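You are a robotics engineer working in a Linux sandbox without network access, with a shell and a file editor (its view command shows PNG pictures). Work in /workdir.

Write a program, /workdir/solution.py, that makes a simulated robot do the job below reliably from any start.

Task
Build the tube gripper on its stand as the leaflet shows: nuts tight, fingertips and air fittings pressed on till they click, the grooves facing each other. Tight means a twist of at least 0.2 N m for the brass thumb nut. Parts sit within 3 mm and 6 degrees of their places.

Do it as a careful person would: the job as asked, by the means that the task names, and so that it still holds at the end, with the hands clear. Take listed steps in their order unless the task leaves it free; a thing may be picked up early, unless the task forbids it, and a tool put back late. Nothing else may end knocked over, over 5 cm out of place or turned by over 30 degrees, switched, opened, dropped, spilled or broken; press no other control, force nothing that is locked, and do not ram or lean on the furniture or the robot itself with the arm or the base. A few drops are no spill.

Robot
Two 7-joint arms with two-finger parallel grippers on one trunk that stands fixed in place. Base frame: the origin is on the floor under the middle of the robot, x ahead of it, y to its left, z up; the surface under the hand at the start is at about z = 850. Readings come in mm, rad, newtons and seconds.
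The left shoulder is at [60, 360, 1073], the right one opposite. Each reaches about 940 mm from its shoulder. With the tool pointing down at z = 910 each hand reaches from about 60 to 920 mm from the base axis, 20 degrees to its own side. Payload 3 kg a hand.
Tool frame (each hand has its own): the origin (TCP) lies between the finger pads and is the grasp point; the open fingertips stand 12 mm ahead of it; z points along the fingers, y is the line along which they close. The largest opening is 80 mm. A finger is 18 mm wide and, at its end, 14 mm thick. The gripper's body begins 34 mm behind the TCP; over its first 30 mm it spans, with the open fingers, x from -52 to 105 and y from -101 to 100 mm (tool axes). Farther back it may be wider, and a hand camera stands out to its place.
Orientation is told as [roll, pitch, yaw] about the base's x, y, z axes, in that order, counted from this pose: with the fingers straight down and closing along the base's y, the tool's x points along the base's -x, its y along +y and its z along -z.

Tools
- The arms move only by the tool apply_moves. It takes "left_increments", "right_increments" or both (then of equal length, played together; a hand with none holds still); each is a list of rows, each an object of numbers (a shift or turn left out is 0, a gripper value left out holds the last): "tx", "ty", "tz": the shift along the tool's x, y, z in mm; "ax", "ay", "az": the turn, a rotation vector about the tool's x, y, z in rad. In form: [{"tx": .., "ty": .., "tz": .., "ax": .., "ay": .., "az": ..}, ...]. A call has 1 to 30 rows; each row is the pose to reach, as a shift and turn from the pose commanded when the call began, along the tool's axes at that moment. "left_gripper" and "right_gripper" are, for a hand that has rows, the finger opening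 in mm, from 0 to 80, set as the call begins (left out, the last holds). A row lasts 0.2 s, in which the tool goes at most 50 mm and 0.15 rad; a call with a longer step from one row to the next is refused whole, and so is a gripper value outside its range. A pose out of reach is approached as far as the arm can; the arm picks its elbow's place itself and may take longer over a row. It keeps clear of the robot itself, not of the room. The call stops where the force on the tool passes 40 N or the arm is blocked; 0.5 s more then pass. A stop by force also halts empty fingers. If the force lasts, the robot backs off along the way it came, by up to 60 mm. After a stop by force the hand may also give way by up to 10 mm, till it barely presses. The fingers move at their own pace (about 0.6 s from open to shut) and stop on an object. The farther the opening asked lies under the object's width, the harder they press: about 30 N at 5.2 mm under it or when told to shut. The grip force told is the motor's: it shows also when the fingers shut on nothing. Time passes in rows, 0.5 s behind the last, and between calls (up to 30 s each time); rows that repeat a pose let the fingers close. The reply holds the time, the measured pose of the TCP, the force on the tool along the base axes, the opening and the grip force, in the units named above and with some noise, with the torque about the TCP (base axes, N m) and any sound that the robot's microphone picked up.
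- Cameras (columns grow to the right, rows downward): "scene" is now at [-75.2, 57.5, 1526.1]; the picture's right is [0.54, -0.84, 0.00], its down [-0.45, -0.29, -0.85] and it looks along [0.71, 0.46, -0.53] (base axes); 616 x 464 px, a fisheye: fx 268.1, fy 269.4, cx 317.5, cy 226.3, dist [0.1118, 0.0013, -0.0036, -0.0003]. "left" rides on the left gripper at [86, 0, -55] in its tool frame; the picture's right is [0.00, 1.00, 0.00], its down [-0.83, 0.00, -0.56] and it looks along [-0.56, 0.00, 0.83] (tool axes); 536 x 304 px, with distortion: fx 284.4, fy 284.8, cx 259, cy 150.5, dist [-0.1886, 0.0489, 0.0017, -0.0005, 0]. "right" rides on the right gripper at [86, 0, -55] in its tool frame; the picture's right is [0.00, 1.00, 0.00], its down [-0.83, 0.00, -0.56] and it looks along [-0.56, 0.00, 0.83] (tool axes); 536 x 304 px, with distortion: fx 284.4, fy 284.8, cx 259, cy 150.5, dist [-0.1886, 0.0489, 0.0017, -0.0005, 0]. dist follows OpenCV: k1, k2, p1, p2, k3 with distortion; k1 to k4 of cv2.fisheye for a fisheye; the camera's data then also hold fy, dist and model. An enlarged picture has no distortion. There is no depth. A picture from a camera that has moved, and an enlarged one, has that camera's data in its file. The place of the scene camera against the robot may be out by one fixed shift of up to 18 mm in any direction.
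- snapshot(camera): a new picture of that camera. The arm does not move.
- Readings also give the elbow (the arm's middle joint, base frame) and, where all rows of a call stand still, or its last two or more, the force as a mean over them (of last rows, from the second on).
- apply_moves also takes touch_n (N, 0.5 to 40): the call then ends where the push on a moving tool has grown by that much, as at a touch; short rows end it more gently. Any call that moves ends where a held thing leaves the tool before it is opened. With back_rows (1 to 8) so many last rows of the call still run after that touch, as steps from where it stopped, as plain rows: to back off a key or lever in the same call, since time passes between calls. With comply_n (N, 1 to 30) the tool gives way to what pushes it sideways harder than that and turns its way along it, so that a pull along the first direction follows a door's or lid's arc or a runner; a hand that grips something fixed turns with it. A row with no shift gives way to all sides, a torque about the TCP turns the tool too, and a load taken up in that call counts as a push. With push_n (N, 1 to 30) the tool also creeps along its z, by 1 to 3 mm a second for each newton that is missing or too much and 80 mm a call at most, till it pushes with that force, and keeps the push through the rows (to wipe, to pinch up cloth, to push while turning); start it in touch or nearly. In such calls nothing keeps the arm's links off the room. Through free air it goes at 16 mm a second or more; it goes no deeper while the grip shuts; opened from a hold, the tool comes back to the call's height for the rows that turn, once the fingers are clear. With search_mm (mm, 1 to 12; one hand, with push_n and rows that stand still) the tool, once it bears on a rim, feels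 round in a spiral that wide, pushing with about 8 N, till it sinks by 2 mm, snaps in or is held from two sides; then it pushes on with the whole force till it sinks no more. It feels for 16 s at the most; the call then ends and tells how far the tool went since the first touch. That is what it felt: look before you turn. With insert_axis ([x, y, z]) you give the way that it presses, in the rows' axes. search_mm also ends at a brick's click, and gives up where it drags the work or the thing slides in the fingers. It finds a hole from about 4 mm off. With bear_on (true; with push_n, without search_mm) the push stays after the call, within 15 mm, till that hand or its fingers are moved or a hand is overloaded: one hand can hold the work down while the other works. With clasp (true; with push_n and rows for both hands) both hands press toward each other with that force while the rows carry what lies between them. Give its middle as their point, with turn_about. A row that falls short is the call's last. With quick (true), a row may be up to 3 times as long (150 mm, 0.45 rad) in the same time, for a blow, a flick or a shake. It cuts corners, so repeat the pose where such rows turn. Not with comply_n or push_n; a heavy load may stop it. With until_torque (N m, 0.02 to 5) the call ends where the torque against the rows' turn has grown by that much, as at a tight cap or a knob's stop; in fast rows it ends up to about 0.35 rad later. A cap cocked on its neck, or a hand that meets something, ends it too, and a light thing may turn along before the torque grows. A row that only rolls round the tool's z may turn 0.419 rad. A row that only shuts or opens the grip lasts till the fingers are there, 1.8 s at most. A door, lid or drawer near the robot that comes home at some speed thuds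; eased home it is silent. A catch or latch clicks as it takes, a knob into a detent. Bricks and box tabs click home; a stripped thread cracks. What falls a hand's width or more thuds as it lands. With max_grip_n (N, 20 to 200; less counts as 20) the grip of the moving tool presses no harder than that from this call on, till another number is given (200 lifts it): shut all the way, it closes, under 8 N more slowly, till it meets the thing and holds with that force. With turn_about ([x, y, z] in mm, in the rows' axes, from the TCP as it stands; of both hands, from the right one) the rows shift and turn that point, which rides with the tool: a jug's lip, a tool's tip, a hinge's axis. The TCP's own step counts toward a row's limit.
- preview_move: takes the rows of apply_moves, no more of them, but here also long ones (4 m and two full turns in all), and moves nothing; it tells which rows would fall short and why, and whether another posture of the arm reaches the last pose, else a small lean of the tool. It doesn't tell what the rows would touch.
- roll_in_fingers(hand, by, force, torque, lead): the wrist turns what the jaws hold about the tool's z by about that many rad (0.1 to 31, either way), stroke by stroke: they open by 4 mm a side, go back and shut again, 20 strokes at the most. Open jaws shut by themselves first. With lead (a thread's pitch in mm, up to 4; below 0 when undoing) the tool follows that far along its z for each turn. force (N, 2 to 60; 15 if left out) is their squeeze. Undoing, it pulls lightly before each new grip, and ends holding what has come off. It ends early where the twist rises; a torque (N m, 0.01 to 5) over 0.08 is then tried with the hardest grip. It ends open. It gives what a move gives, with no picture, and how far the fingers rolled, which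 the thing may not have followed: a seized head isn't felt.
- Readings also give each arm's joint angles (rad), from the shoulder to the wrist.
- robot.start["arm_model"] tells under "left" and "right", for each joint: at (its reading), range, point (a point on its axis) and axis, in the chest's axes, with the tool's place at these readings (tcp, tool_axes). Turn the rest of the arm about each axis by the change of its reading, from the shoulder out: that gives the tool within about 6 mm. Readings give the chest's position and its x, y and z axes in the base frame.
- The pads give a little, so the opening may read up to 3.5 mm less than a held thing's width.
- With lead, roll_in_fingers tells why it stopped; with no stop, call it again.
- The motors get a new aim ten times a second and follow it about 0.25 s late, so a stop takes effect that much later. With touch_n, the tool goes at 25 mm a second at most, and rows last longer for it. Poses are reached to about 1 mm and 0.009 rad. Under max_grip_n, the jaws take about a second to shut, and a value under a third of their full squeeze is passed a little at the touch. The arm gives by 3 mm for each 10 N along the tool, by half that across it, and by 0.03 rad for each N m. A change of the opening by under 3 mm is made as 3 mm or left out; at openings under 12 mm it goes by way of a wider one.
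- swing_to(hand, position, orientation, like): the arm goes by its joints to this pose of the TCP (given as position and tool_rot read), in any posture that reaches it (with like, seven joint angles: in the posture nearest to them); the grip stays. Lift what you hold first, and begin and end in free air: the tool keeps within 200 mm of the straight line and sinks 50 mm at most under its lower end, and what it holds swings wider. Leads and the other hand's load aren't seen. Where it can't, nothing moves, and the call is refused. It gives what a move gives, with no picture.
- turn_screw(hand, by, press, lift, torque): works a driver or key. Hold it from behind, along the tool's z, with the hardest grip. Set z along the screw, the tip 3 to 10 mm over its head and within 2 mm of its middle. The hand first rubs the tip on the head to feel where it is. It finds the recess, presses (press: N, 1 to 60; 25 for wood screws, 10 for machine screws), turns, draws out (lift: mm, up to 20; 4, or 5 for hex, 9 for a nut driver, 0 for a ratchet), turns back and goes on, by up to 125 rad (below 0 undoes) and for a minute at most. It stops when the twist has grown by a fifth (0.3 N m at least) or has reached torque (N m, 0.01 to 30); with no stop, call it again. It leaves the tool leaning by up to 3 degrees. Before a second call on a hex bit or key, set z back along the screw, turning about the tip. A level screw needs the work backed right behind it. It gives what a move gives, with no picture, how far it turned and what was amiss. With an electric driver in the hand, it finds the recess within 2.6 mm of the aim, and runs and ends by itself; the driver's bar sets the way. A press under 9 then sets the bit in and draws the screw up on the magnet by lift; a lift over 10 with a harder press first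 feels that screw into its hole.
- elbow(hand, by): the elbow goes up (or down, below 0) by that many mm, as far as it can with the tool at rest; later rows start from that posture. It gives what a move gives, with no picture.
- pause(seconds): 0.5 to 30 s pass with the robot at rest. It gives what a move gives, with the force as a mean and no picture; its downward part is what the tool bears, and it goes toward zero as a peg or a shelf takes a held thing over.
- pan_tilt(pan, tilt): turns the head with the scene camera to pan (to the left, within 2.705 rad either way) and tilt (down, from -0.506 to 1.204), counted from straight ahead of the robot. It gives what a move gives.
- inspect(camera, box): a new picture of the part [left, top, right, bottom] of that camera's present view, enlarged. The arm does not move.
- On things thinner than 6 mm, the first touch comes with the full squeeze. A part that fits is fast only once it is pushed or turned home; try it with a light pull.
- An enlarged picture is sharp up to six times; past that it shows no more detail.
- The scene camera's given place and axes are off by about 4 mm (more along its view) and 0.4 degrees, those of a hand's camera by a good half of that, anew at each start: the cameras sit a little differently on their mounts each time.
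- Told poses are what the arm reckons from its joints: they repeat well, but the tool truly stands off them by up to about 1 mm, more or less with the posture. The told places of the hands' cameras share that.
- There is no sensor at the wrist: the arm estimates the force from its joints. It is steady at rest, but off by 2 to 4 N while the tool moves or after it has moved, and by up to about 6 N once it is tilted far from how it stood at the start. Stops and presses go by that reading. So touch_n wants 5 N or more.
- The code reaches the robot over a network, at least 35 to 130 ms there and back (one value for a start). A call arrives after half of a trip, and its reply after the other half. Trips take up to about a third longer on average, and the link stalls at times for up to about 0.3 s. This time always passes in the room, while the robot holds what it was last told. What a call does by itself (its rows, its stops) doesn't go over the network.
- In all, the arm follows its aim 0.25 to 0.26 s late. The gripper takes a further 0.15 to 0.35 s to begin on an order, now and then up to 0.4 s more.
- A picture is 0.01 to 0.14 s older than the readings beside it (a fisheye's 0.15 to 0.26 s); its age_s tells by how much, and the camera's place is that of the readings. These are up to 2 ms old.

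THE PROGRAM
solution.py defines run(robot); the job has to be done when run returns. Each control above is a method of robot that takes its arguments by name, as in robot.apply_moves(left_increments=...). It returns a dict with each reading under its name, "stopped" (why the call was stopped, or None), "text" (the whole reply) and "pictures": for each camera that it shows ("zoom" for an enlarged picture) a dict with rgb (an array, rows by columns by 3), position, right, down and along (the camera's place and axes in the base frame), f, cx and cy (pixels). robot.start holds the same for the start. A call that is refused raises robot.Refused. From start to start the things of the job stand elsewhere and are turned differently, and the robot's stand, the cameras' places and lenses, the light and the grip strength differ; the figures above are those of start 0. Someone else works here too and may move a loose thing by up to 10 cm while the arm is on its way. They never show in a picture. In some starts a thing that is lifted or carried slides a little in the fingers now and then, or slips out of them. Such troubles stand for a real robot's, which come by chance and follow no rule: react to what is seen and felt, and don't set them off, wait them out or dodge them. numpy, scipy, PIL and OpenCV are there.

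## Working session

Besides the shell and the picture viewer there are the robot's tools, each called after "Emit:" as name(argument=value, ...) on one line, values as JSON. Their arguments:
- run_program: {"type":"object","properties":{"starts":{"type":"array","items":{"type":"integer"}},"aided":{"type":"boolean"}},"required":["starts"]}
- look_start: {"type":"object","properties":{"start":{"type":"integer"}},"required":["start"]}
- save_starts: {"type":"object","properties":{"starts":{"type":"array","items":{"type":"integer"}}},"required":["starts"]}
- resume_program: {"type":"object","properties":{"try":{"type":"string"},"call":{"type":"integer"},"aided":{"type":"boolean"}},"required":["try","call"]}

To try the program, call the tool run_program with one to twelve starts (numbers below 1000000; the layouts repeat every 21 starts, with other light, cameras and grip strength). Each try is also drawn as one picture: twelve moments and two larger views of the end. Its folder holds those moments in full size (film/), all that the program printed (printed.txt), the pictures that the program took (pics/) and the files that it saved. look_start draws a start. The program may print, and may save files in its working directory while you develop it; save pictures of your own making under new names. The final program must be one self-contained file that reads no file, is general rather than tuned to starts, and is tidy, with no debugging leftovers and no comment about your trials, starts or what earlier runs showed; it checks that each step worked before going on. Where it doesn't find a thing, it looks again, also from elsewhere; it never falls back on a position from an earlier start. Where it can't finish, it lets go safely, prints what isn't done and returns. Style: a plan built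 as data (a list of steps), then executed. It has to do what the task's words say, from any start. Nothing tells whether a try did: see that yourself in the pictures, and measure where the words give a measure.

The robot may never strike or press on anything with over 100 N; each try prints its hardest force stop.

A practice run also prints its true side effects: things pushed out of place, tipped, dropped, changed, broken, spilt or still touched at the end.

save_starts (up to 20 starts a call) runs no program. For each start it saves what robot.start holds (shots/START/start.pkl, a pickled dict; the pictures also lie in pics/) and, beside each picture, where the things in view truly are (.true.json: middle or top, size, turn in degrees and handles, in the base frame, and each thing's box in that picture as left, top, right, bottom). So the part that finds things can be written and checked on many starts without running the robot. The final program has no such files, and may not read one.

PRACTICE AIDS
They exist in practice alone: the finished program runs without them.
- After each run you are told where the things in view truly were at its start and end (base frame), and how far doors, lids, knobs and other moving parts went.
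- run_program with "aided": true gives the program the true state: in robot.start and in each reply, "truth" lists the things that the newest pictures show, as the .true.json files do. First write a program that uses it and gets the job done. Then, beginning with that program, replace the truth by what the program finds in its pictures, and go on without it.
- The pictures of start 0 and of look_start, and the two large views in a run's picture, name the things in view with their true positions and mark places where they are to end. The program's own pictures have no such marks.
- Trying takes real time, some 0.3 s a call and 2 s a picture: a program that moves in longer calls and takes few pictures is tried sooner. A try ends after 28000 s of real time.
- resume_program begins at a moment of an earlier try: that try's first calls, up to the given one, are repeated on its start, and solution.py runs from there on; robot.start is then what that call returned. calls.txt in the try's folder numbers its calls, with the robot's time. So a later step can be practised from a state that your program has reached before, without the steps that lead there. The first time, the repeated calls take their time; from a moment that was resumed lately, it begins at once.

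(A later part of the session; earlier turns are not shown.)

```bash
cd /workdir; cat src/80_job.py
```

```text
# ---------------------------------------------------------------- handling the parts

TOUCH, HARDEST = 7.0, 33.0  # N
TWIST = 0.22  # N m
STROKE = 1.8  # rad by which the hand turns a nut between two grips


@dataclass(eq=False)
class Step:
    name: str
    kind: Kind
    place: np.ndarray  # in the stand's frame
    fix: str = ""  # "screw" or "press", if the part has to be made fast
    early_from: np.ndarray = None  # if given, the part that lies there is only brought into the open for now

    @property
    def early(self):
        return self.early_from is not None


class Job(Workplace):
    def __init__(self, robot):
        super().__init__(robot)
        self.slid_to = []  # where parts were meant to get to by sliding

    def early_steps(self):
        """Steps for the parts that seem to lie where the growing gripper may wall them in, or where they are in the hand's way."""
        steps = []
        for step in {step.kind.name: step for step in PLAN[1:]}.values():
            for merit, spot in self.likely_spots(step.kind):
                behind, aside, _ = spot - self.work[:3, 3]
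                awkward = (abs(aside) < 190 and 20 < behind < 220) or self.in_the_way(step.kind, spot)
                if merit > 0.4 and awkward and all(norm(spot - other.early_from) > 15 for other in steps):
                    steps.append(replace(step, name=f"{step.kind.name} into the open", early_from=spot))
        return steps

    def in_the_way(self, kind, middle):
        """Whether this is a sensor that stands right before the stand, where the hand may have to lean with an air fitting."""
        behind, aside, _ = middle - self.work[:3, 3]
        return kind is SENSOR and middle[2] > BOARD + 11 and abs(aside) < 70 and -170 < behind < -50

    def do(self, step):
        """Get a part to where the step wants it and make it fast, starting over whenever something turns out otherwise."""
        shape, hint = step.kind.shape, step.early_from
        for arm in self.arms:
            arm.clicked, arm.misses = False, []
        for _ in range(16):
            try:
                if self.work_lost:
                    self.find_work()
                pose = self.advance(step, hint)
                hint = put(pose, shape.middle)
                if self.arrived(step, pose):
                    return self.remap(hint) if step.early else self.finish(step)
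            except Astray as astray:
                say('ASTRAY', astray.args)  # dev
                hint = self.terrain.under(astray.args[0], shape.radius / 2)
            except Blocked:
                say('BLOCKED'); checkpoint(self, 'blocked')  # dev
                continue
        raise Stuck(f"could not fit the {step.kind.name}")

    def advance(self, step, hint):
        """Find a part for the step and bring it one move nearer to its place; gives its pose then."""
        kind, place = step.kind, self.work @ step.place
        if hint is not None and norm((hint - put(place, kind.shape.middle))[:2]) < 15 and self.check_seat(step):
            return self.work @ step.place
        for pose in self.sightings(kind, hint):
            if self.arrived(step, pose):
                return pose
            move = choose_move(self.arms, self.terrain, kind, pose, place, self.free_spots(kind), step.early)
            if move is not None:
                show_move(kind, move)  # dev
                return self.carry_out(step, move)
            say('NO MOVE'); checkpoint(self, 'nomove', step, pose)  # dev
            if np.isfinite(seat_costs(self.arms, self.terrain, kind, place).min()):
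                for way in self.ways_out(kind, pose):
                    with suppress(Blocked):
                        return self.slide(kind, pose, way)
            for spot in (put(pose, kind.shape.middle), place[:3, 3]):
                self.remap(spot)

    def ways_out(self, kind, pose):
        """Shifts along the ground for a part that no hand can take: first those not yet tried that lead to where one can."""
        def rank(way):
            tried = sum(norm(put(pose, kind.shape.middle) + way - goal) < 12 for goal in self.slid_to)
            return tried, np.isinf(take_costs(self.arms, self.terrain, kind, moved(pose, 1.5 * way)).min())

        return sorted(self.terrain.open_ways(put(pose, kind.shape.corners), 20 + kind.shape.radius / 2, self.front)[:6], key=rank)

    def arrived(self, step, pose):
        """Whether a part at this pose is in the step's place or, for an early step, where the finished gripper leaves it easy to take."""
        if not step.early:
            return self.seated(step, pose)
        self.map_ground(FINISHED)
        cost = (take_costs(self.arms, self.terrain, step.kind, pose) + step.kind.grasps[2]).min()
        self.map_ground()
        say('future cost', cost)  # dev
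        return cost < 3 and not self.in_the_way(step.kind, put(pose, step.kind.shape.middle))

    def finish(self, step):
        """Make the seated part fast, and count it as a piece of the work."""
        if step.fix == "screw":
            self.tighten(step)
        if step.fix == "press":
            self.press(step)
        self.built = self.built.joined(step.kind.shape, step.place)
        self.map_ground()

    def carry_out(self, step, move):
        """Make the move, or put the part back if it cannot be made; gives the part's pose then."""
        with suppress(Blocked):
            self.take(step.kind, move)
            if not move.final:
                return self.put_down(step.kind, move, move.target)
            if self.install(step, move):
                return self.work @ step.place
        say('PUT BACK', move.arm.holding)  # dev
        if not move.arm.holding:
            return move.source
        move.arm.misses.append(move.target @ move.grasp)
        return self.put_back(step.kind, move)

    def seated(self, step, pose):
        """Whether a part at this pose is in the step's place, made fast or not."""
        kind, off = step.kind, inv(self.work @ step.place) @ pose
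        shift = put(off, kind.shape.middle) - kind.shape.middle
        turn = np.arccos(min(off[2, 2], 1)) if kind.round else norm(turn_of(off))
        return norm(shift - np.clip(shift[2], 0, kind.proud) * Z_AXIS) < 2.5 and turn < 0.1

    def take(self, kind, move):
        """Look at the part once more from just above it, and grip it."""
        arm, shape, pose = move.arm, kind.shape, move.source
        tool, middle = pose @ move.grasp, put(pose, shape.middle)
        over = unit(Z_AXIS - tool[2, 1] * tool[:3, 1]) * max(put(pose, shape.corners)[:, 2].max() - tool[2, 3] + 20, 20)
        self.travel(arm, moved(tool, over), jaws=move.width + SPARE)
        views = [self.look(arm, middle, shape.radius + 8)]
        guesses = nudged(shape, pose, 3 * np.eye(3)[:2])
        fit = best_fit(shape, guesses, views, slack=(2, 2, 1.5, 0.01, 0.01, 0.1), reaches=FINE)
        show('pregrasp', kind, fit, views, pose)  # dev
        arm.misses.append(tool)
        if fit.share * fit.hue < 0.42:
            raise Astray(middle)
        tool = fit.pose @ move.grasp
        arm.settle(moved(tool, over))
        arm.follow([tool], 5, touch_n=TOUCH)
        miss = (inv(tool) @ arm.pose)[:3, 3]
        if norm(miss) < 2.5:
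            arm.jaws(0)
        say('descent', arm.reading['stopped'], miss, 'gap', arm.gap, move.width)  # dev
        move.grasp = move.grasp @ frame(miss * (1, 0, 1))
        if not arm.holding or abs(arm.gap - move.width) > 4:
            self.let_go(kind, move)
            raise Astray(middle)
        arm.misses.pop()

    def check_grasp(self, kind, move):
        """Correct the grasp to how the camera shows the part in the hand now."""
        check_hold(move.arm)
        tool, shape = move.arm.pose, kind.shape
        pose = tool @ inv(move.grasp)
        views = [self.look(move.arm, put(pose, shape.middle), shape.radius + 5)]
        _, y, z = tool[:3, :3].T
        firm = moved(pose, np.outer((-1.5, 0, 1.5, 3), z))
        slipped = [*moved(pose, np.outer((-3, 4.5, 6, 7.5, 9, 10.5), z)), *nudged(shape, pose, turns=[0.08 * y, 0.16 * y])]
        options = dict(slack=(0.6, 1, 0.8, 0.02, 0.035, 0.02), axes=tool[:3, :3], reaches=FINE[1:])
        fit, other = (best_fit(shape, guesses, views, **options) for guesses in (firm, slipped))
        if other.share > fit.share + 0.08:
            fit = other
        show('in hand', kind, fit, views, pose)  # dev
        if fit.sure:
            move.grasp = inv(fit.pose) @ tool

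    def put_down(self, kind, move, pose):
        """Set the part down at that pose and let go; gives its pose then."""
        self.travel(move.arm, moved(pose @ move.grasp, 15 * Z_AXIS), put(inv(move.grasp), kind.shape.points))
        self.check_grasp(kind, move)
        move.arm.follow([pose @ move.grasp], 3, touch_n=TOUCH)
        return self.let_go(kind, move)

    def put_back(self, kind, move):
        """Set the part down where it was taken or, failing that, on a free spot; gives its pose then."""
        poses = np.concatenate([kind.resting(round_the_clock(8) @ move.source, spot) for spot in self.free_spots(kind)] + [move.source[None]])
        tools = poses @ move.grasp
        costs = strain(move.arm, tools, self.terrain) + np.maximum(-self.terrain.headroom(tools, move.width, TIGHT), 0)
        for pose in (move.source, *poses[np.argsort(costs)[:4]]):
            with suppress(Blocked):
                return self.put_down(kind, move, pose)
        raise Stuck(f"could not put the {kind.name} down")

    def let_go(self, kind, move):
        """Open the hand and lift it clear; gives the part's pose."""
        arm = move.arm
        pose = arm.pose @ inv(move.grasp)
        arm.jaws(move.width + SPARE)
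        arm.lift(max(put(pose, kind.shape.corners)[:, 2].max() - arm.pose[2, 3], 0) + 25)
        return pose

    def hover(self, kind, pose, spot, way, gap):
        """Bring the fingertips, gap apart, over a spot at the part, from which they can go on along the way; gives the arm and its pose there."""
        choice = choose_touch(self.arms, self.terrain, spot, pose[:3, 2], way)
        if choice is None:
            raise Blocked(f"could not get at the {kind.name}")
        arm, tool = choice
        self.travel(arm, moved(tool, ((kind.top(pose) - spot)[2] + 12) * Z_AXIS), jaws=gap)
        return arm, tool

    def touch(self, kind, pose, way, gap):
        """Put the fingertips, gap apart, on top of the part, so that they can follow it along the way; gives the arm."""
        arm, tool = self.hover(kind, pose, kind.top(pose), way, gap)
        arm.settle(moved(tool, 6 * Z_AXIS))
        felt = arm.follow([moved(tool, -(kind.proud + 7) * Z_AXIS)], 2, touch_n=TOUCH)
        say('touch', arm.side, felt, (arm.pose - tool)[:3, 3], 'slant', np.degrees(np.arccos(min(1, -tool[2, 2]))), 'heading', np.degrees(heading(-tool[:3, 0])), arm.push)  # dev
        if not felt or arm.pose[2, 3] > tool[2, 3] + 4:
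            arm.misses.append(tool)
            arm.lift(30)
            raise Astray(put(pose, kind.shape.middle))
        return arm

    def slide(self, kind, pose, way):
        """Slide a part that no hand can take along the way, a small one under the fingertips and a large one before them; gives its pose then."""
        if kind.shape.radius < 25:
            arm = self.touch(kind, pose, way, 7)
            arm.follow([moved(arm.pose, way)], 3, push_n=TOUCH)
        else:
            arm, tool = self.hover(kind, pose, kind.behind(pose, way), way, 0)
            arm.follow([tool, moved(tool, way), moved(tool, 0.9 * way)], 4, touch_n=2 * TOUCH)
        say('dragged', way, arm.reading['stopped'])  # dev
        self.slid_to.append(put(pose, kind.shape.middle) + way)
        arm.lift(kind.shape.radius / 2 + 20)
        return moved(pose, 0.7 * way)

    def sight_work(self, view):
        """Correct the pose of the work from this view; tells whether it is about where it was."""
        guesses = nudged(self.built, on_board(self.work), 2 * np.eye(3)[:2])
        fit = best_fit(self.built, guesses, [view], slack=(2, 2, 0.6, 0.001, 0.001, 0.02), reaches=FINE[:-1])
        show('work', replace(STAND, shape=self.built), fit, [view], self.work)  # dev
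        if fit.sure:
            self.work = fit.pose
            self.map_ground()
        return fit.sure

    def install(self, step, move):
        """Set the held part in its place and let go; tells whether it went in, and still holds it if not."""
        kind, arm = step.kind, move.arm
        place = inv(self.work) @ move.target
        for _ in range(3):
            home = self.line_up(kind, move, place)
            if home is None:
                return False
            checkpoint(self, 'over', step, move, None, home)  # dev
            if self.lower(kind, arm, home):
                self.let_go(kind, move)
                if step.fix == "press" or self.shows_seated(step, arm):
                    return True
                raise Astray(put(move.target, kind.shape.middle))
        return False

    def line_up(self, kind, move, place):
        """Sight the work past the held part and bring the part over its place; gives the hand's pose with the part home, if it can take it."""
        arm, shape, held = move.arm, kind.shape, inv(move.grasp)
        load, target = put(held, shape.points), self.work @ place
        aside = 0.8 * shape.radius * np.sign(put(held, shape.middle)[1] + 1e-3) * Y_AXIS
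        posts = moved(target @ move.grasp @ frame(np.outer((1, -1, 0), aside)), (kind.entry + 10) * Z_AXIS)
        beside = posts[np.isinf(strain(arm, posts, self.terrain)).argmin()]
        beside[2, 3] -= min(self.terrain.headroom(beside[None], move.width, ROOMY, load)[0], 0)
        self.travel(arm, beside, load)
        view = arm.look(put(target, kind.entry * Z_AXIS), max(45, shape.radius))
        view.blinds += shape.solids_at(arm.pose @ held)
        if not self.sight_work(view):
            self.work_lost = True
            return None
        arm.follow([moved(self.work @ place @ move.grasp, (arm.pose - target @ move.grasp)[2, 3] * Z_AXIS)], 15)
        self.check_grasp(kind, move)
        home = self.work @ place @ move.grasp
        say('room', self.terrain.headroom(moved(home, 2.5 * circle(8)), move.width, 0).max())  # dev
        if self.terrain.headroom(moved(home, 2.5 * circle(8)), move.width, 0).max() < -kind.proud - 3:
            return None
        arm.settle(moved(home, (kind.entry + 3) * Z_AXIS))
        return home

    def lower(self, kind, arm, home):
        """Lower the hand towards home, feeling round if the part rests on a rim; tells whether it went in."""
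        def is_in():
            check_hold(arm)
            return arm.pose[2, 3] - home[2, 3] < max(kind.proud + 2.5, 4.5)

        arm.follow([moved(home, -2 * Z_AXIS)], 2, touch_n=TOUCH)
        say('lower', arm.reading['stopped'], (arm.pose - home)[:3, 3], arm.reading[arm.side + '_wrist_force'])  # dev
        if not is_in():
            arm.rows([np.eye(4)] * 3, push_n=11, search_mm=4, insert_axis=(-arm.pose[2, :3]).tolist())
            say('search', (arm.pose - home)[:3, 3], arm.reading['text'].split(']')[-1].replace('\n', ' | ')[:250])  # dev
        return is_in()

    def shows_seated(self, step, arm):
        """Whether the arm's camera shows a part in the step's place."""
        kind, shape = step.kind, step.kind.shape
        seat = moved(step.place, kind.proud * Z_AXIS)
        view = arm.look(put(self.work @ seat, shape.middle), max(45, shape.radius + 10))
        pads, view.blinds = view.blinds, view.blinds + shape.solids_at(self.work @ seat)
        self.sight_work(view)
        view.blinds, seat = pads + self.built.solids_at(self.work), self.work @ seat
        guesses = nudged(shape, seat, [2 * Z_AXIS, 4 * Z_AXIS])
        fit = best_fit(shape, guesses, [view], slack=(0.3, 0.3, 2, 0.03, 0.03, 0.03), reaches=FINE[1:])
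        show('seat', step.kind, fit, [view], self.work @ step.place)  # dev
        return fit.sure and self.seated(step, fit.pose)

    def check_seat(self, step):
        """Whether a look from either of two sides shows a part in the step's place."""
        shape = step.kind.shape
        arm, other_side = self.approach(put(self.work @ step.place, shape.middle), shape.radius, 175 + 1.3 * shape.radius, WIDE)
        if arm is None:
            return False
        if self.shows_seated(step, arm):
            return True
        self.travel(arm, other_side)
        return self.shows_seated(step, arm)

    def press(self, step):
        """Push the part home under the shut fingertips, harder and harder, till it clicks."""
        kind = step.kind
        for _ in range(3):
            if any(arm.clicked for arm in self.arms):
                return
            arm = self.touch(kind, moved(self.work @ step.place, kind.proud * Z_AXIS), -kind.proud * Z_AXIS, 0)
            arm.misses.append(arm.pose)
            top = arm.pose  # dev
            for _ in range(14):
                if arm.clicked or arm.push > HARDEST or arm.rows([frame(-2 * arm.pose[2, :3])] * 3):
                    break
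                say('push', (arm.pose - top)[:3, 3], arm.reading[arm.side + '_wrist_force'], arm.reading.get('heard'))  # dev
            arm.lift(45)
        if not any(arm.clicked for arm in self.arms) and not self.check_seat(step):
            raise Astray(put(self.work @ step.place, kind.shape.middle))

    def tighten(self, step):
        """Turn the nut down, in strokes that keep the hand clear of the finger, till it sinks no more and stands the twist."""
        shape, place = step.kind.shape, self.work @ step.place
        starts = place @ frame(20 * Z_AXIS) @ round_the_clock(2) @ spin(Y_AXIS, np.pi) @ spin(Z_AXIS, -STROKE / 2)
        sweep = spin(Z_AXIS, np.linspace(0, STROKE, 7))
        arm, start = min(product(self.arms, starts), key=lambda option: strain(option[0], option[1] @ sweep, self.terrain).max()
                         + 5 * (self.terrain.headroom(option[1] @ sweep, 25, TIGHT).min() < 0) + norm(option[0].pose - option[1]) / 200)
        self.travel(arm, moved(start, 25 * Z_AXIS), jaws=34)
        arm.follow([start], 4, touch_n=TOUCH)
        pose = moved(place, step.kind.proud * Z_AXIS)
        for count in range(12):
            arm.settle(start)
            views = [arm.look(put(pose, shape.middle), 22)]
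            guesses = nudged(shape, pose, [1.5 * Z_AXIS] + [4 * Z_AXIS] * (count == 0))
            fit = best_fit(shape, guesses, views, slack=(0.02, 1, 2, 0.01, 0.01, 0.01), axes=start[:3, :3], reaches=FINE[1:])
            show('nut', step.kind, fit, views, pose)  # dev
            if not fit.sure:
                break
            sunk, pose = pose[2, 3] - fit.pose[2, 3], fit.pose
            down = count > 0 and sunk < 0.45 and pose[2, 3] - place[2, 3] < 2.5
            if down and any(self.stroke(arm, pace=0.1, until_torque=TWIST) for _ in range(4)):
                return arm.lift(30)
            for _ in range(4):
                self.stroke(arm)
        arm.misses.append(start)
        arm.lift(30)
        raise Astray(put(place, shape.middle))

    def stroke(self, arm, **options):
        """Grip the nut, turn it, let go and turn back; tells whether the turn was stopped."""
        start = arm.pose
        arm.jaws(0)
        stopped = arm.roll(STROKE, **options)
        if options: say('proof', stopped, turn_of(inv(start) @ arm.pose)[2])  # dev
        arm.jaws(34)
        arm.roll(turn_of(inv(arm.pose) @ start)[2])
        return stopped

    def clear_off(self):
        """Set down whatever a hand still holds, and bring both hands home."""
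        for arm in self.arms:
            with suppress(Stuck, self.robot.Refused):
                if arm.holding:
                    arm.follow([moved(arm.pose, (TABLE - arm.pose[2, 3]) * Z_AXIS)], 5, touch_n=TOUCH)
                    arm.jaws(arm.gap + SPARE)
                self.park(arm)


def on_body(x, y, z, turn=0):
    """A place told in the body's frame, in the frame of the stand."""
    return frame((x, y - 3.5, z + 16.5), turn * Z_AXIS)


PLAN = [
    Step("body on the stand", BODY, on_body(0, 0, 0)),
    Step("right finger", FINGER_KIND, on_body(11, 16, 46.8)),
    Step("left finger", FINGER_KIND, on_body(-11, 16, 46.8, np.pi)),
    Step("right thumb nut", NUT, on_body(58, 16, 56), "screw"),
    Step("left thumb nut", NUT, on_body(-58, 16, 56), "screw"),
    Step("right fingertip", TIP, on_body(13.1, 16, 89), "press"),
    Step("left fingertip", TIP, on_body(-13.1, 16, 89, np.pi), "press"),
    Step("right air fitting", FITTING, on_body(18, -26, 9), "press"),
    Step("left air fitting", FITTING, on_body(-18, -26, 9), "press"),
    Step("right jaw sensor", SENSOR, on_body(54, -26, 4)),
    Step("left jaw sensor", SENSOR, on_body(-54, -26, 4)),
]
FINISHED = reduce(lambda shape, step: shape.joined(step.kind.shape, step.place), PLAN, STAND.shape)


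def run(robot):
    robot = Counted(robot)  # dev
    job, left = Job(robot), list(PLAN)
    try:
        job.prepare()
        left = job.early_steps() + left
        while left:
            checkpoint(job, 'step', len(PLAN) - len(left))  # dev
            say('=====', left[0].name)  # dev
            try:
                job.do(left[0])
            except Stuck:
                say('FAILED', left[0].name)  # dev
                if not left[0].early:
                    raise
                job.clear_off()
            left.pop(0)
    except (Stuck, robot.Refused) as trouble:
        print("Stopped:", trouble)
        checkpoint(job, 'stuck'); keep('stuck', job)  # dev
    job.clear_off()
    print("Not done: " + ", ".join(step.name for step in left) if left else "The gripper is built.")
```

View /workdir/runs/038_start97/film.png

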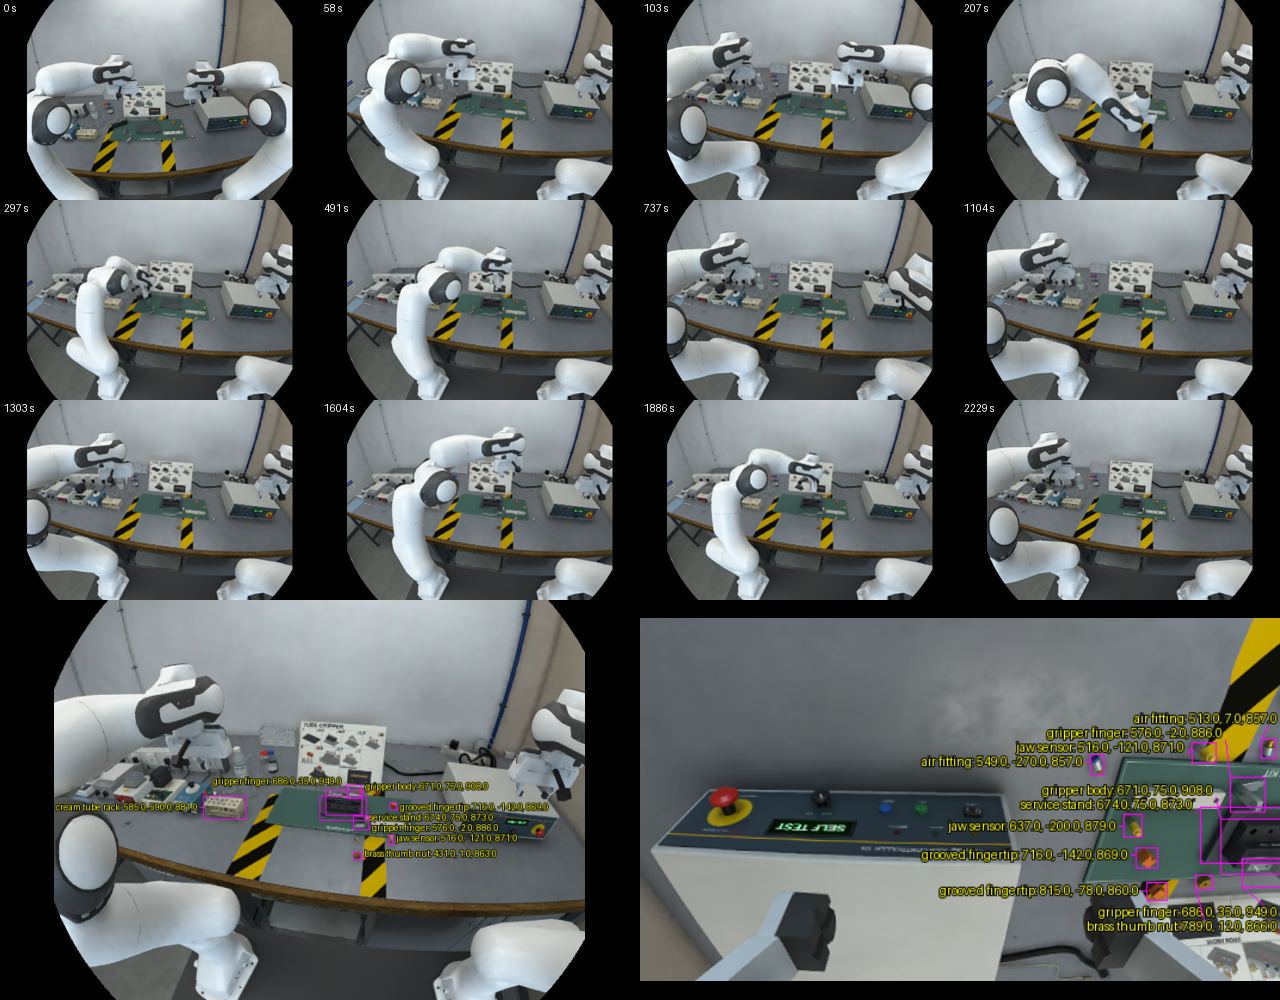

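```bash
cd /workdir; cat src/64_planner.py src/62_kinds.py
```

```text
# ---------------------------------------------------------------- choosing hands, grasps and ways

STEEPEST = 1.0  # the most that a hand ever leans, rad
REGRASP = 4.0  # the drawback of putting a part down on the way


@dataclass
class Move:
    """An arm takes the part at source with that grasp and width, and brings it to target: its place if final, else a rest."""
    arm: Arm
    source: np.ndarray
    grasp: np.ndarray
    width: float
    target: np.ndarray
    final: bool


def strain(arm, tools, terrain):
    """How awkward each of these poses is for the arm: more so if it is like one that failed, and infinitely if it cannot be reached."""
    keys = np.round(np.hstack([tools[:, :3, 3] / 12, tools[:, :3, 1:3].reshape(-1, 6) * 14]))
    _, distinct, same = np.unique(keys, axis=0, return_index=True, return_inverse=True)
    angles, room = arm.chain.solve(tools[distinct])
    room = np.minimum(room, (np.minimum(angles - arm.chain.low, arm.chain.high - angles)[:, [3, 5, 6]] - (0.08, 0.35, 0.15)).min(1))
    possible = (room > 0.05) & (terrain.above(arm.chain.wrist(angles), 45) > 62)
    doubt = sum(2 * np.exp(-np.square((tools - miss)[:, :3] / (0.5, 0.5, 0.5, 80)).sum((1, 2))) for miss in arm.misses)
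    twist = 4 * np.maximum(np.abs(angles[:, 4]) - 1.2, 0) + 0.1 * np.abs(angles[:, 6])
    return np.where(possible, 5 * np.maximum(0.35 - room, 0) + twist, np.inf)[same] + doubt


def hand_costs(arms, terrain, kind, poses, lean, skew):
    """The drawback of each arm holding the part at each pose with each grasp; lean and skew limit the slope of the hand and its jaws."""
    grasps, widths, _ = kind.grasps
    slant = np.arccos(np.clip(-poses[:, 2, :3] @ grasps[:, :3, 2].T, -1, 1))
    slope = np.abs(poses[:, 2, :3] @ grasps[:, :3, 1].T)
    pose, grasp = np.nonzero((slant < lean) & (slope < skew))
    free = terrain.headroom(poses[pose] @ grasps[grasp], widths[grasp], TIGHT) > 0
    pose, grasp = pose[free], grasp[free]
    tools = poses[pose] @ grasps[grasp]
    cramped = np.clip(-terrain.headroom(tools, widths[grasp], ROOMY) / 4, 0, 1.5)
    costs = np.full((len(arms),) + slant.shape, np.inf, np.float32)
    for cost, arm in zip(costs, arms):
        if len(tools):
            cost[pose, grasp] = strain(arm, tools, terrain) + cramped + slant[pose, grasp] ** 2 + 3 * slope[pose, grasp]
    return costs


def take_costs(arms, terrain, kind, pose):
    return hand_costs(arms, terrain, kind, kind.alike(pose), STEEPEST, 0.72)


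def seat_costs(arms, terrain, kind, place):
    return hand_costs(arms, terrain, kind, moved(kind.alike(place), kind.proud * Z_AXIS), kind.lean, 0.05)


def rests_at(kind, spot):
    """The part's ways to rest on the spot: for each, the poses that look like it and the poses from which it settles into it."""
    for up in kind.rests:
        upright = kind.round and abs(up[2]) > 0.5
        tilts = frame(turn=[side * kind.tilt * axis for axis in np.eye(3) for side in (-1, 1) if abs(axis @ up) < 0.5])[:4 * (kind.tilt > 0)]
        for turn in round_the_clock(1 if upright else 8) @ with_up(up):
            turns = kind.alike(turn)[::2 if upright else 12]
            yield kind.resting(turns, spot), kind.resting((turns[:, None] @ tilts).reshape(-1, 4, 4), spot)


def choose_move(arms, terrain, kind, pose, place, spots, early):
    """The first move of the easiest way to bring the part to its place, by way of rests on one of the spots if need be, or if it is early."""
    grasps, widths, own = kind.grasps
    sources, places = kind.alike(pose), kind.alike(place)
    takes = take_costs(arms, terrain, kind, pose)
    seats = seat_costs(arms, terrain, kind, place)
    direct = seats + (np.inf if early else 0)
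    targets, onward = places, direct
    while (takes.min(1) + onward.min(1) + own).min() > (REGRASP + 2 if targets is places else 100):
        spot = next(spots, None)
        if spot is None or np.isinf(takes.min()):
            return None
        rests = list(rests_at(kind, spot))
        targets = np.concatenate([places] + [poses for rest in rests for poses in rest])
        state = np.concatenate([np.full(len(poses), index) for index, rest in enumerate(rests) for poses in rest])
        tilted = np.concatenate([np.full(len(poses), index == 1) for rest in rests for index, poses in enumerate(rest)])
        costs = hand_costs(arms, terrain, kind, targets[len(places):], STEEPEST, 0.05)
        onward = direct
        for _ in range(4):
            value = np.full(len(rests), np.inf)
            np.minimum.at(value, state[~tilted], (costs[:, ~tilted] + (np.minimum(onward.min(1), seats.min(1)) + own)[:, None]).min((0, 2)))
            onward = np.concatenate([direct, costs + np.float32(value[state] + REGRASP + 0.3 * tilted)[:, None]], 1)
    total = takes.min(1) + onward.min(1) + own
    arm, grasp = np.unravel_index(total.argmin(), total.shape)
    target = onward[arm, :, grasp].argmin()
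    return Move(arms[arm], sources[takes[arm, :, grasp].argmin()], grasps[grasp], widths[grasp], targets[target], target < len(places))


def crossing(start, end, winding):
    """Poses from start to end, with the hand's lean and its turn about the vertical each changing evenly."""
    level = [tipped_to(pose, Z_AXIS, -Z_AXIS) for pose in (start, end)]
    leans = [turn_of(pose @ inv(flat)) for pose, flat in zip((start, end), level)]
    turn = turn_of(level[1] @ inv(level[0]))[2]
    turn -= winding * 2 * np.pi * np.sign(turn)
    count = int(max(norm(end[:3, 3] - start[:3, 3]) / 20, np.hypot(turn, norm(leans[1] - leans[0])) / 0.12)) + 2
    poses = frame(turn=np.linspace(*leans, count)) @ spin(Z_AXIS, np.linspace(0, turn, count)) @ level[0]
    poses[:, :3, 3] = np.linspace(start[:3, 3], end[:3, 3], count)
    return poses


def find_route(arm, terrain, start, end, load):
    """The poses by which the hand gets from above start to above end, clear of all things; None if the arm cannot follow them."""
    ramp = -30.0 * np.maximum(np.abs(np.arange(-12, 13)) - 1, 0)
    stretched = arm.chain.solve(start[None])[1][0] < 0.15
    for margin, winding in product((WIDE, ROOMY), (0, 1)):
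        poses = crossing(start, end, winding)
        lowest = put(poses, np.vstack([HAND, FINGERS, load]))[..., 2].min(1)
        room = np.minimum(terrain.headroom(poses, arm.gap if len(load) else 80, margin, load), lowest - BOARD - 35)
        room = np.minimum(room, terrain.above(arm.chain.wrist(arm.chain.solve(poses)[0]), 45) - 70)
        needed = ndimage.grey_dilation(poses[:, 2, 3] - np.minimum(room, 0), structure=ramp, mode="nearest")
        poses[:, 2, 3] = np.minimum(np.maximum.accumulate(needed), np.maximum.accumulate(needed[::-1])[::-1])
        angles, room = arm.chain.solve(poses)
        excused = stretched & (norm(poses[:, :3, 3] - start[:3, 3], axis=1) < 80)
        if (excused | (room >= 0)).all() and np.abs(np.diff(angles, axis=0)).max() < 0.6:
            return poses


def leaning(pitches):
    """Turns of the hand all round the clock at each of these pitches, and the pitch of each."""
    turns = round_the_clock(24) @ spin(Y_AXIS, np.array(pitches))[:, None] @ from_reading((0, 0, 0), (0, 0, 0))
    return turns.reshape(-1, 4, 4), np.repeat(pitches, 24)


def choose_touch(arms, terrain, spot, axis, way):
    """The arm and the pose of its hand that put the fingertips on the spot, astride the axis, and can go on along the way; None if none can."""
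    tools, pitches = leaning((0, 0.2, -0.2, 0.35, -0.35, 0.5, -0.5))
    tools[:, :3, 3] = spot - 12 * tools[:, :3, 2] + 9 * np.sign(tools[:, 2:3, 0].round(2)) * tools[:, :3, 0]
    tight, roomy = (np.minimum(*(terrain.headroom(poses, 0, margin) for poses in (tools, moved(tools, way)))) for margin in (0, ROOMY))
    own = np.where(tight > 0, np.clip(-roomy / 4, 0, 1.5), np.inf) + 2 * np.abs(pitches) + 4 * np.abs(tools[:, :3, 1] @ axis)
    costs = np.array([own + strain(arm, tools, terrain) + norm(arm.pose - tools, axis=(1, 2)) / 300 for arm in arms])
    arm, tool = np.unravel_index(costs.argmin(), costs.shape)
    if np.isfinite(costs.min()):
        return arms[arm], tools[tool]


def viewpoints(arm, terrain, spot, radius, distance, margin):
    """Two poses from which the arm's camera sees the spot from well apart; None if it has no such poses."""
    tools, pitches = leaning((0.3, 0.1, -0.1, -0.35))
    along = (tools @ CAMERA)[:, :3, 2]
    tools[:, :3, 3] = spot - distance * along - (tools @ CAMERA)[:, :3, 3]
    rays = spot - np.arange(1.2 * radius, distance, 4)[:, None] * along[:, None]
    cost = strain(arm, tools, terrain) + np.where(terrain.headroom(tools, 80, margin) > 0, 0, np.inf)
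    cost += 3 * (terrain.above(rays, ROOMY) < 0) + np.abs(pitches - 0.1)
    pairs = cost + 1.5 * cost[:, None] + 6 * np.maximum(0.9 - np.arccos(np.clip(along @ along.T, -1, 1)), 0)
    if pairs.min() < 14:
        return tools[list(np.unravel_index(pairs.argmin(), pairs.shape))]
# ---------------------------------------------------------------- the kinds of part

def round_the_clock(count):
    return spin(Z_AXIS, np.arange(count) * 2 * np.pi / count)


def with_up(direction):
    """A turn that makes this direction of a part point up."""
    return tipped_to(np.eye(4), unit(direction), Z_AXIS) if unit(direction)[2] > -0.999 else spin(Y_AXIS, np.pi)


def depth_in(points, solids):
    """How deep each point lies in the solids; below 0 outside."""
    return np.max([-(points @ planes[:, :3].T + planes[:, 3]).max(-1) for planes in solids], 0)


@dataclass
class Pinch:
    """A way to hold a part: closing along that direction through that point, which lies at one of the spots (x, z) of the pads."""
    point: tuple
    closing: np.ndarray
    width: float
    drawback: float = 0
    spots: tuple = ((0, 2), (0, 6), (0, 9), (-4, 5), (4, 5), (-4, 9), (4, 9))


@dataclass
class Kind:
    name: str
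    shape: Shape
    colours: str  # of its most telling edges
    heights: tuple  # between which most of those stand above the ground
    pinches: tuple = ()
    rests: tuple = (Z_AXIS,)  # its directions that may point up when it is put down
    tilt: float = 0  # let go at this tilt, it still settles on such a rest
    lean: float = 0.02  # the most that the hand may lean when it sets the part in its place
    entry: float = 0  # how far it goes onto or into its place
    proud: float = 0  # how far short of its place it stops till it is made fast
    round: bool = False

    @property
    def tumbles(self):
        return self.round or len(self.rests) > 1

    @cached_property
    def turns(self):
        """The ways in which it may be found lying."""
        if not self.tumbles:
            return round_the_clock(72)
        if self.round:
            ups = [(np.sin(angle), 0, np.cos(angle)) for angle in np.radians(np.arange(0, 181, 15))]
        else:
            ups = [up for up in product((-1, -0.41, 0, 0.41, 1), repeat=3) if np.abs(up).max() == 1 and (0 in up or np.abs(up).min() == 1)]
        return np.concatenate([round_the_clock(36) @ with_up(up) for up in ups])

    @cached_property
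    def grasps(self):
        """The hand's poses on the part, the widths there, and their drawbacks."""
        grasps = []
        for pinch in self.pinches:
            hand = np.vstack([FINGERS + (pinch.width + 4) * SPREAD, HAND[norm(HAND, axis=1) < 2 * self.shape.radius + 15]])
            for (x, z), side in product(pinch.spots, (1,) if self.round and not pinch.closing[2] else (1, -1)):
                y, across = side * pinch.closing, np.roll(pinch.closing, 1)
                turns = from_axes(across, y, np.cross(across, y), pinch.point) @ spin(Y_AXIS, np.radians(np.arange(0, 360, 5)))
                tools = turns @ frame((-x, 0, -z))
                free = [depth_in(put(tool, hand), self.shape.solids).max() < -1.2 for tool in tools]
                grasps += [(tool, pinch.width, pinch.drawback + (x / 8) ** 2 + ((z - 2) / 10) ** 2) for tool in tools[free]]
        return tuple(map(np.array, zip(*grasps)))

    def alike(self, pose):
        """The poses that look the same as this one."""
        if not self.round:
            return pose[None]
        return pose @ spin(Z_AXIS, heading(pose[2, :2]) if abs(pose[2, 2]) < 0.995 else 0) @ round_the_clock(24)

    def resting(self, turns, spot):
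        """The part in these turns, with its middle over the spot and its lowest corner on it."""
        poses = turns.copy()
        poses[..., :3, 3] += spot - put(turns, self.shape.middle)
        poses[..., 2, 3] += spot[2] - put(poses, self.shape.corners)[..., 2].min(-1)
        return poses

    def top(self, pose):
        """The point over the middle of the part at that pose, level with its highest corner."""
        return np.append(put(pose, self.shape.middle)[:2], put(pose, self.shape.corners)[:, 2].max())

    def behind(self, pose, way):
        """The point from which fingertips can push the part at that pose along the way."""
        core = put(pose, self.pinches[0].point)
        spots = core - 0.2 * (self.top(pose) - core) * Z_AXIS - np.outer(np.arange(2 * self.shape.radius), unit(way))
        return spots[depth_in(put(inv(pose), spots), self.shape.solids) > -19][-1]

    def recognise(self, views, spot, span, floors, thorough):
        """The best fit of the part, lying on one of the floors within span of the spot; if not thorough, only on its rests and ends."""
        shape, ups = self.shape, np.unique([*self.rests] + [Z_AXIS, -Z_AXIS] * self.tumbles, axis=0)
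        searches = [(round_the_clock(1 if self.round and up[2] else 36) @ with_up(up), 2) for up in ups] + [(self.turns, 7)] * thorough
        guesses = np.concatenate([likely_poses(shape, self.resting(turns, np.append(spot[:2], floor)), view, span, count)
                                  for (turns, count), floor, view in product(searches, floors, views[:1 + thorough])])
        options = dict(reaches=np.array([2.5, 1.8, 1.2, 0.8, 0.6]) * max(1, shape.radius / 30), play=0.4 + shape.radius / 100)
        fit = best_fit(shape, guesses, views, **options)
        if thorough:
            own = fit.pose[:3, :3].T
            fit = best_fit(shape, nudged(shape, fit.pose, 1.5 * own, [*0.15 * own, *np.pi * own]), views, **options)
        return fit


BOARD_SHAPE = board_shape()
STAND = Kind("service stand", stand_shape(), "dark", (10, 32))
BODY = Kind("gripper body", body_shape(), "metal", (30, 70), [Pinch((0, 16, 32), Y_AXIS, 42.5)], entry=13.5)
FINGER_KIND = Kind("finger", finger_shape(), "metal", (7, 58),
                   [Pinch((5, 0, 30), Y_AXIS, 18), Pinch((5, 0, 33), X_AXIS, 10, 0.5), Pinch((10, 0, 10), Y_AXIS, 18, 4, ((0, 9),))],
                   (Z_AXIS, Y_AXIS, -Y_AXIS), tilt=0.18, entry=20.2)
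NUT = Kind("thumb nut", nut_shape(), "yellow", (8, 19),
           [Pinch((0, 0, 12), Y_AXIS, 25.2), Pinch((0, 0, 9), Y_AXIS, 25.2, 1), Pinch((0, 0, 8), Z_AXIS, 16, 2)],
           (Z_AXIS, X_AXIS), tilt=0.35, entry=11.2, proud=6.3, round=True)
TIP = Kind("fingertip", tip_shape(), "orange", (8, 26),
           [Pinch((0, 0, 13), Y_AXIS, 20), Pinch((0, 0, 12), X_AXIS, 19.2, 0.8), Pinch((2, 0, 11), Z_AXIS, 22, 0.5)],
           (*np.eye(3), -X_AXIS, -Y_AXIS), tilt=0.35, entry=12, proud=4.5)
BY_THE_EDGE = (0, 9), (-7, 9), (7, 9)  # spots of the pads for a rod that lies close to something
FITTING = Kind("air fitting", fitting_shape(), "blue yellow", (3, 30),
               [Pinch((0, 0, 18), Y_AXIS, 14), Pinch((0, 0, 20.5), Y_AXIS, 14, 0.3), Pinch((0, 0, 12), Y_AXIS, 14, 2, BY_THE_EDGE),
                Pinch((0, 0, 14), Z_AXIS, 28, 3, BY_THE_EDGE), Pinch((0, 0, 4), Y_AXIS, 8, 4, BY_THE_EDGE)],
               (X_AXIS,), tilt=0.35, lean=1.3, entry=10, proud=3, round=True)
SENSOR = Kind("jaw sensor", sensor_shape(), "yellow", (5, 47),
              [Pinch((0, 0, 32), Y_AXIS, 13.7), Pinch((0, 0, 14), Y_AXIS, 12, 2, BY_THE_EDGE), Pinch((0, 0, 21.5), Z_AXIS, 43, 3, BY_THE_EDGE)],
              (Z_AXIS, X_AXIS), lean=1.3, entry=15, round=True)
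```

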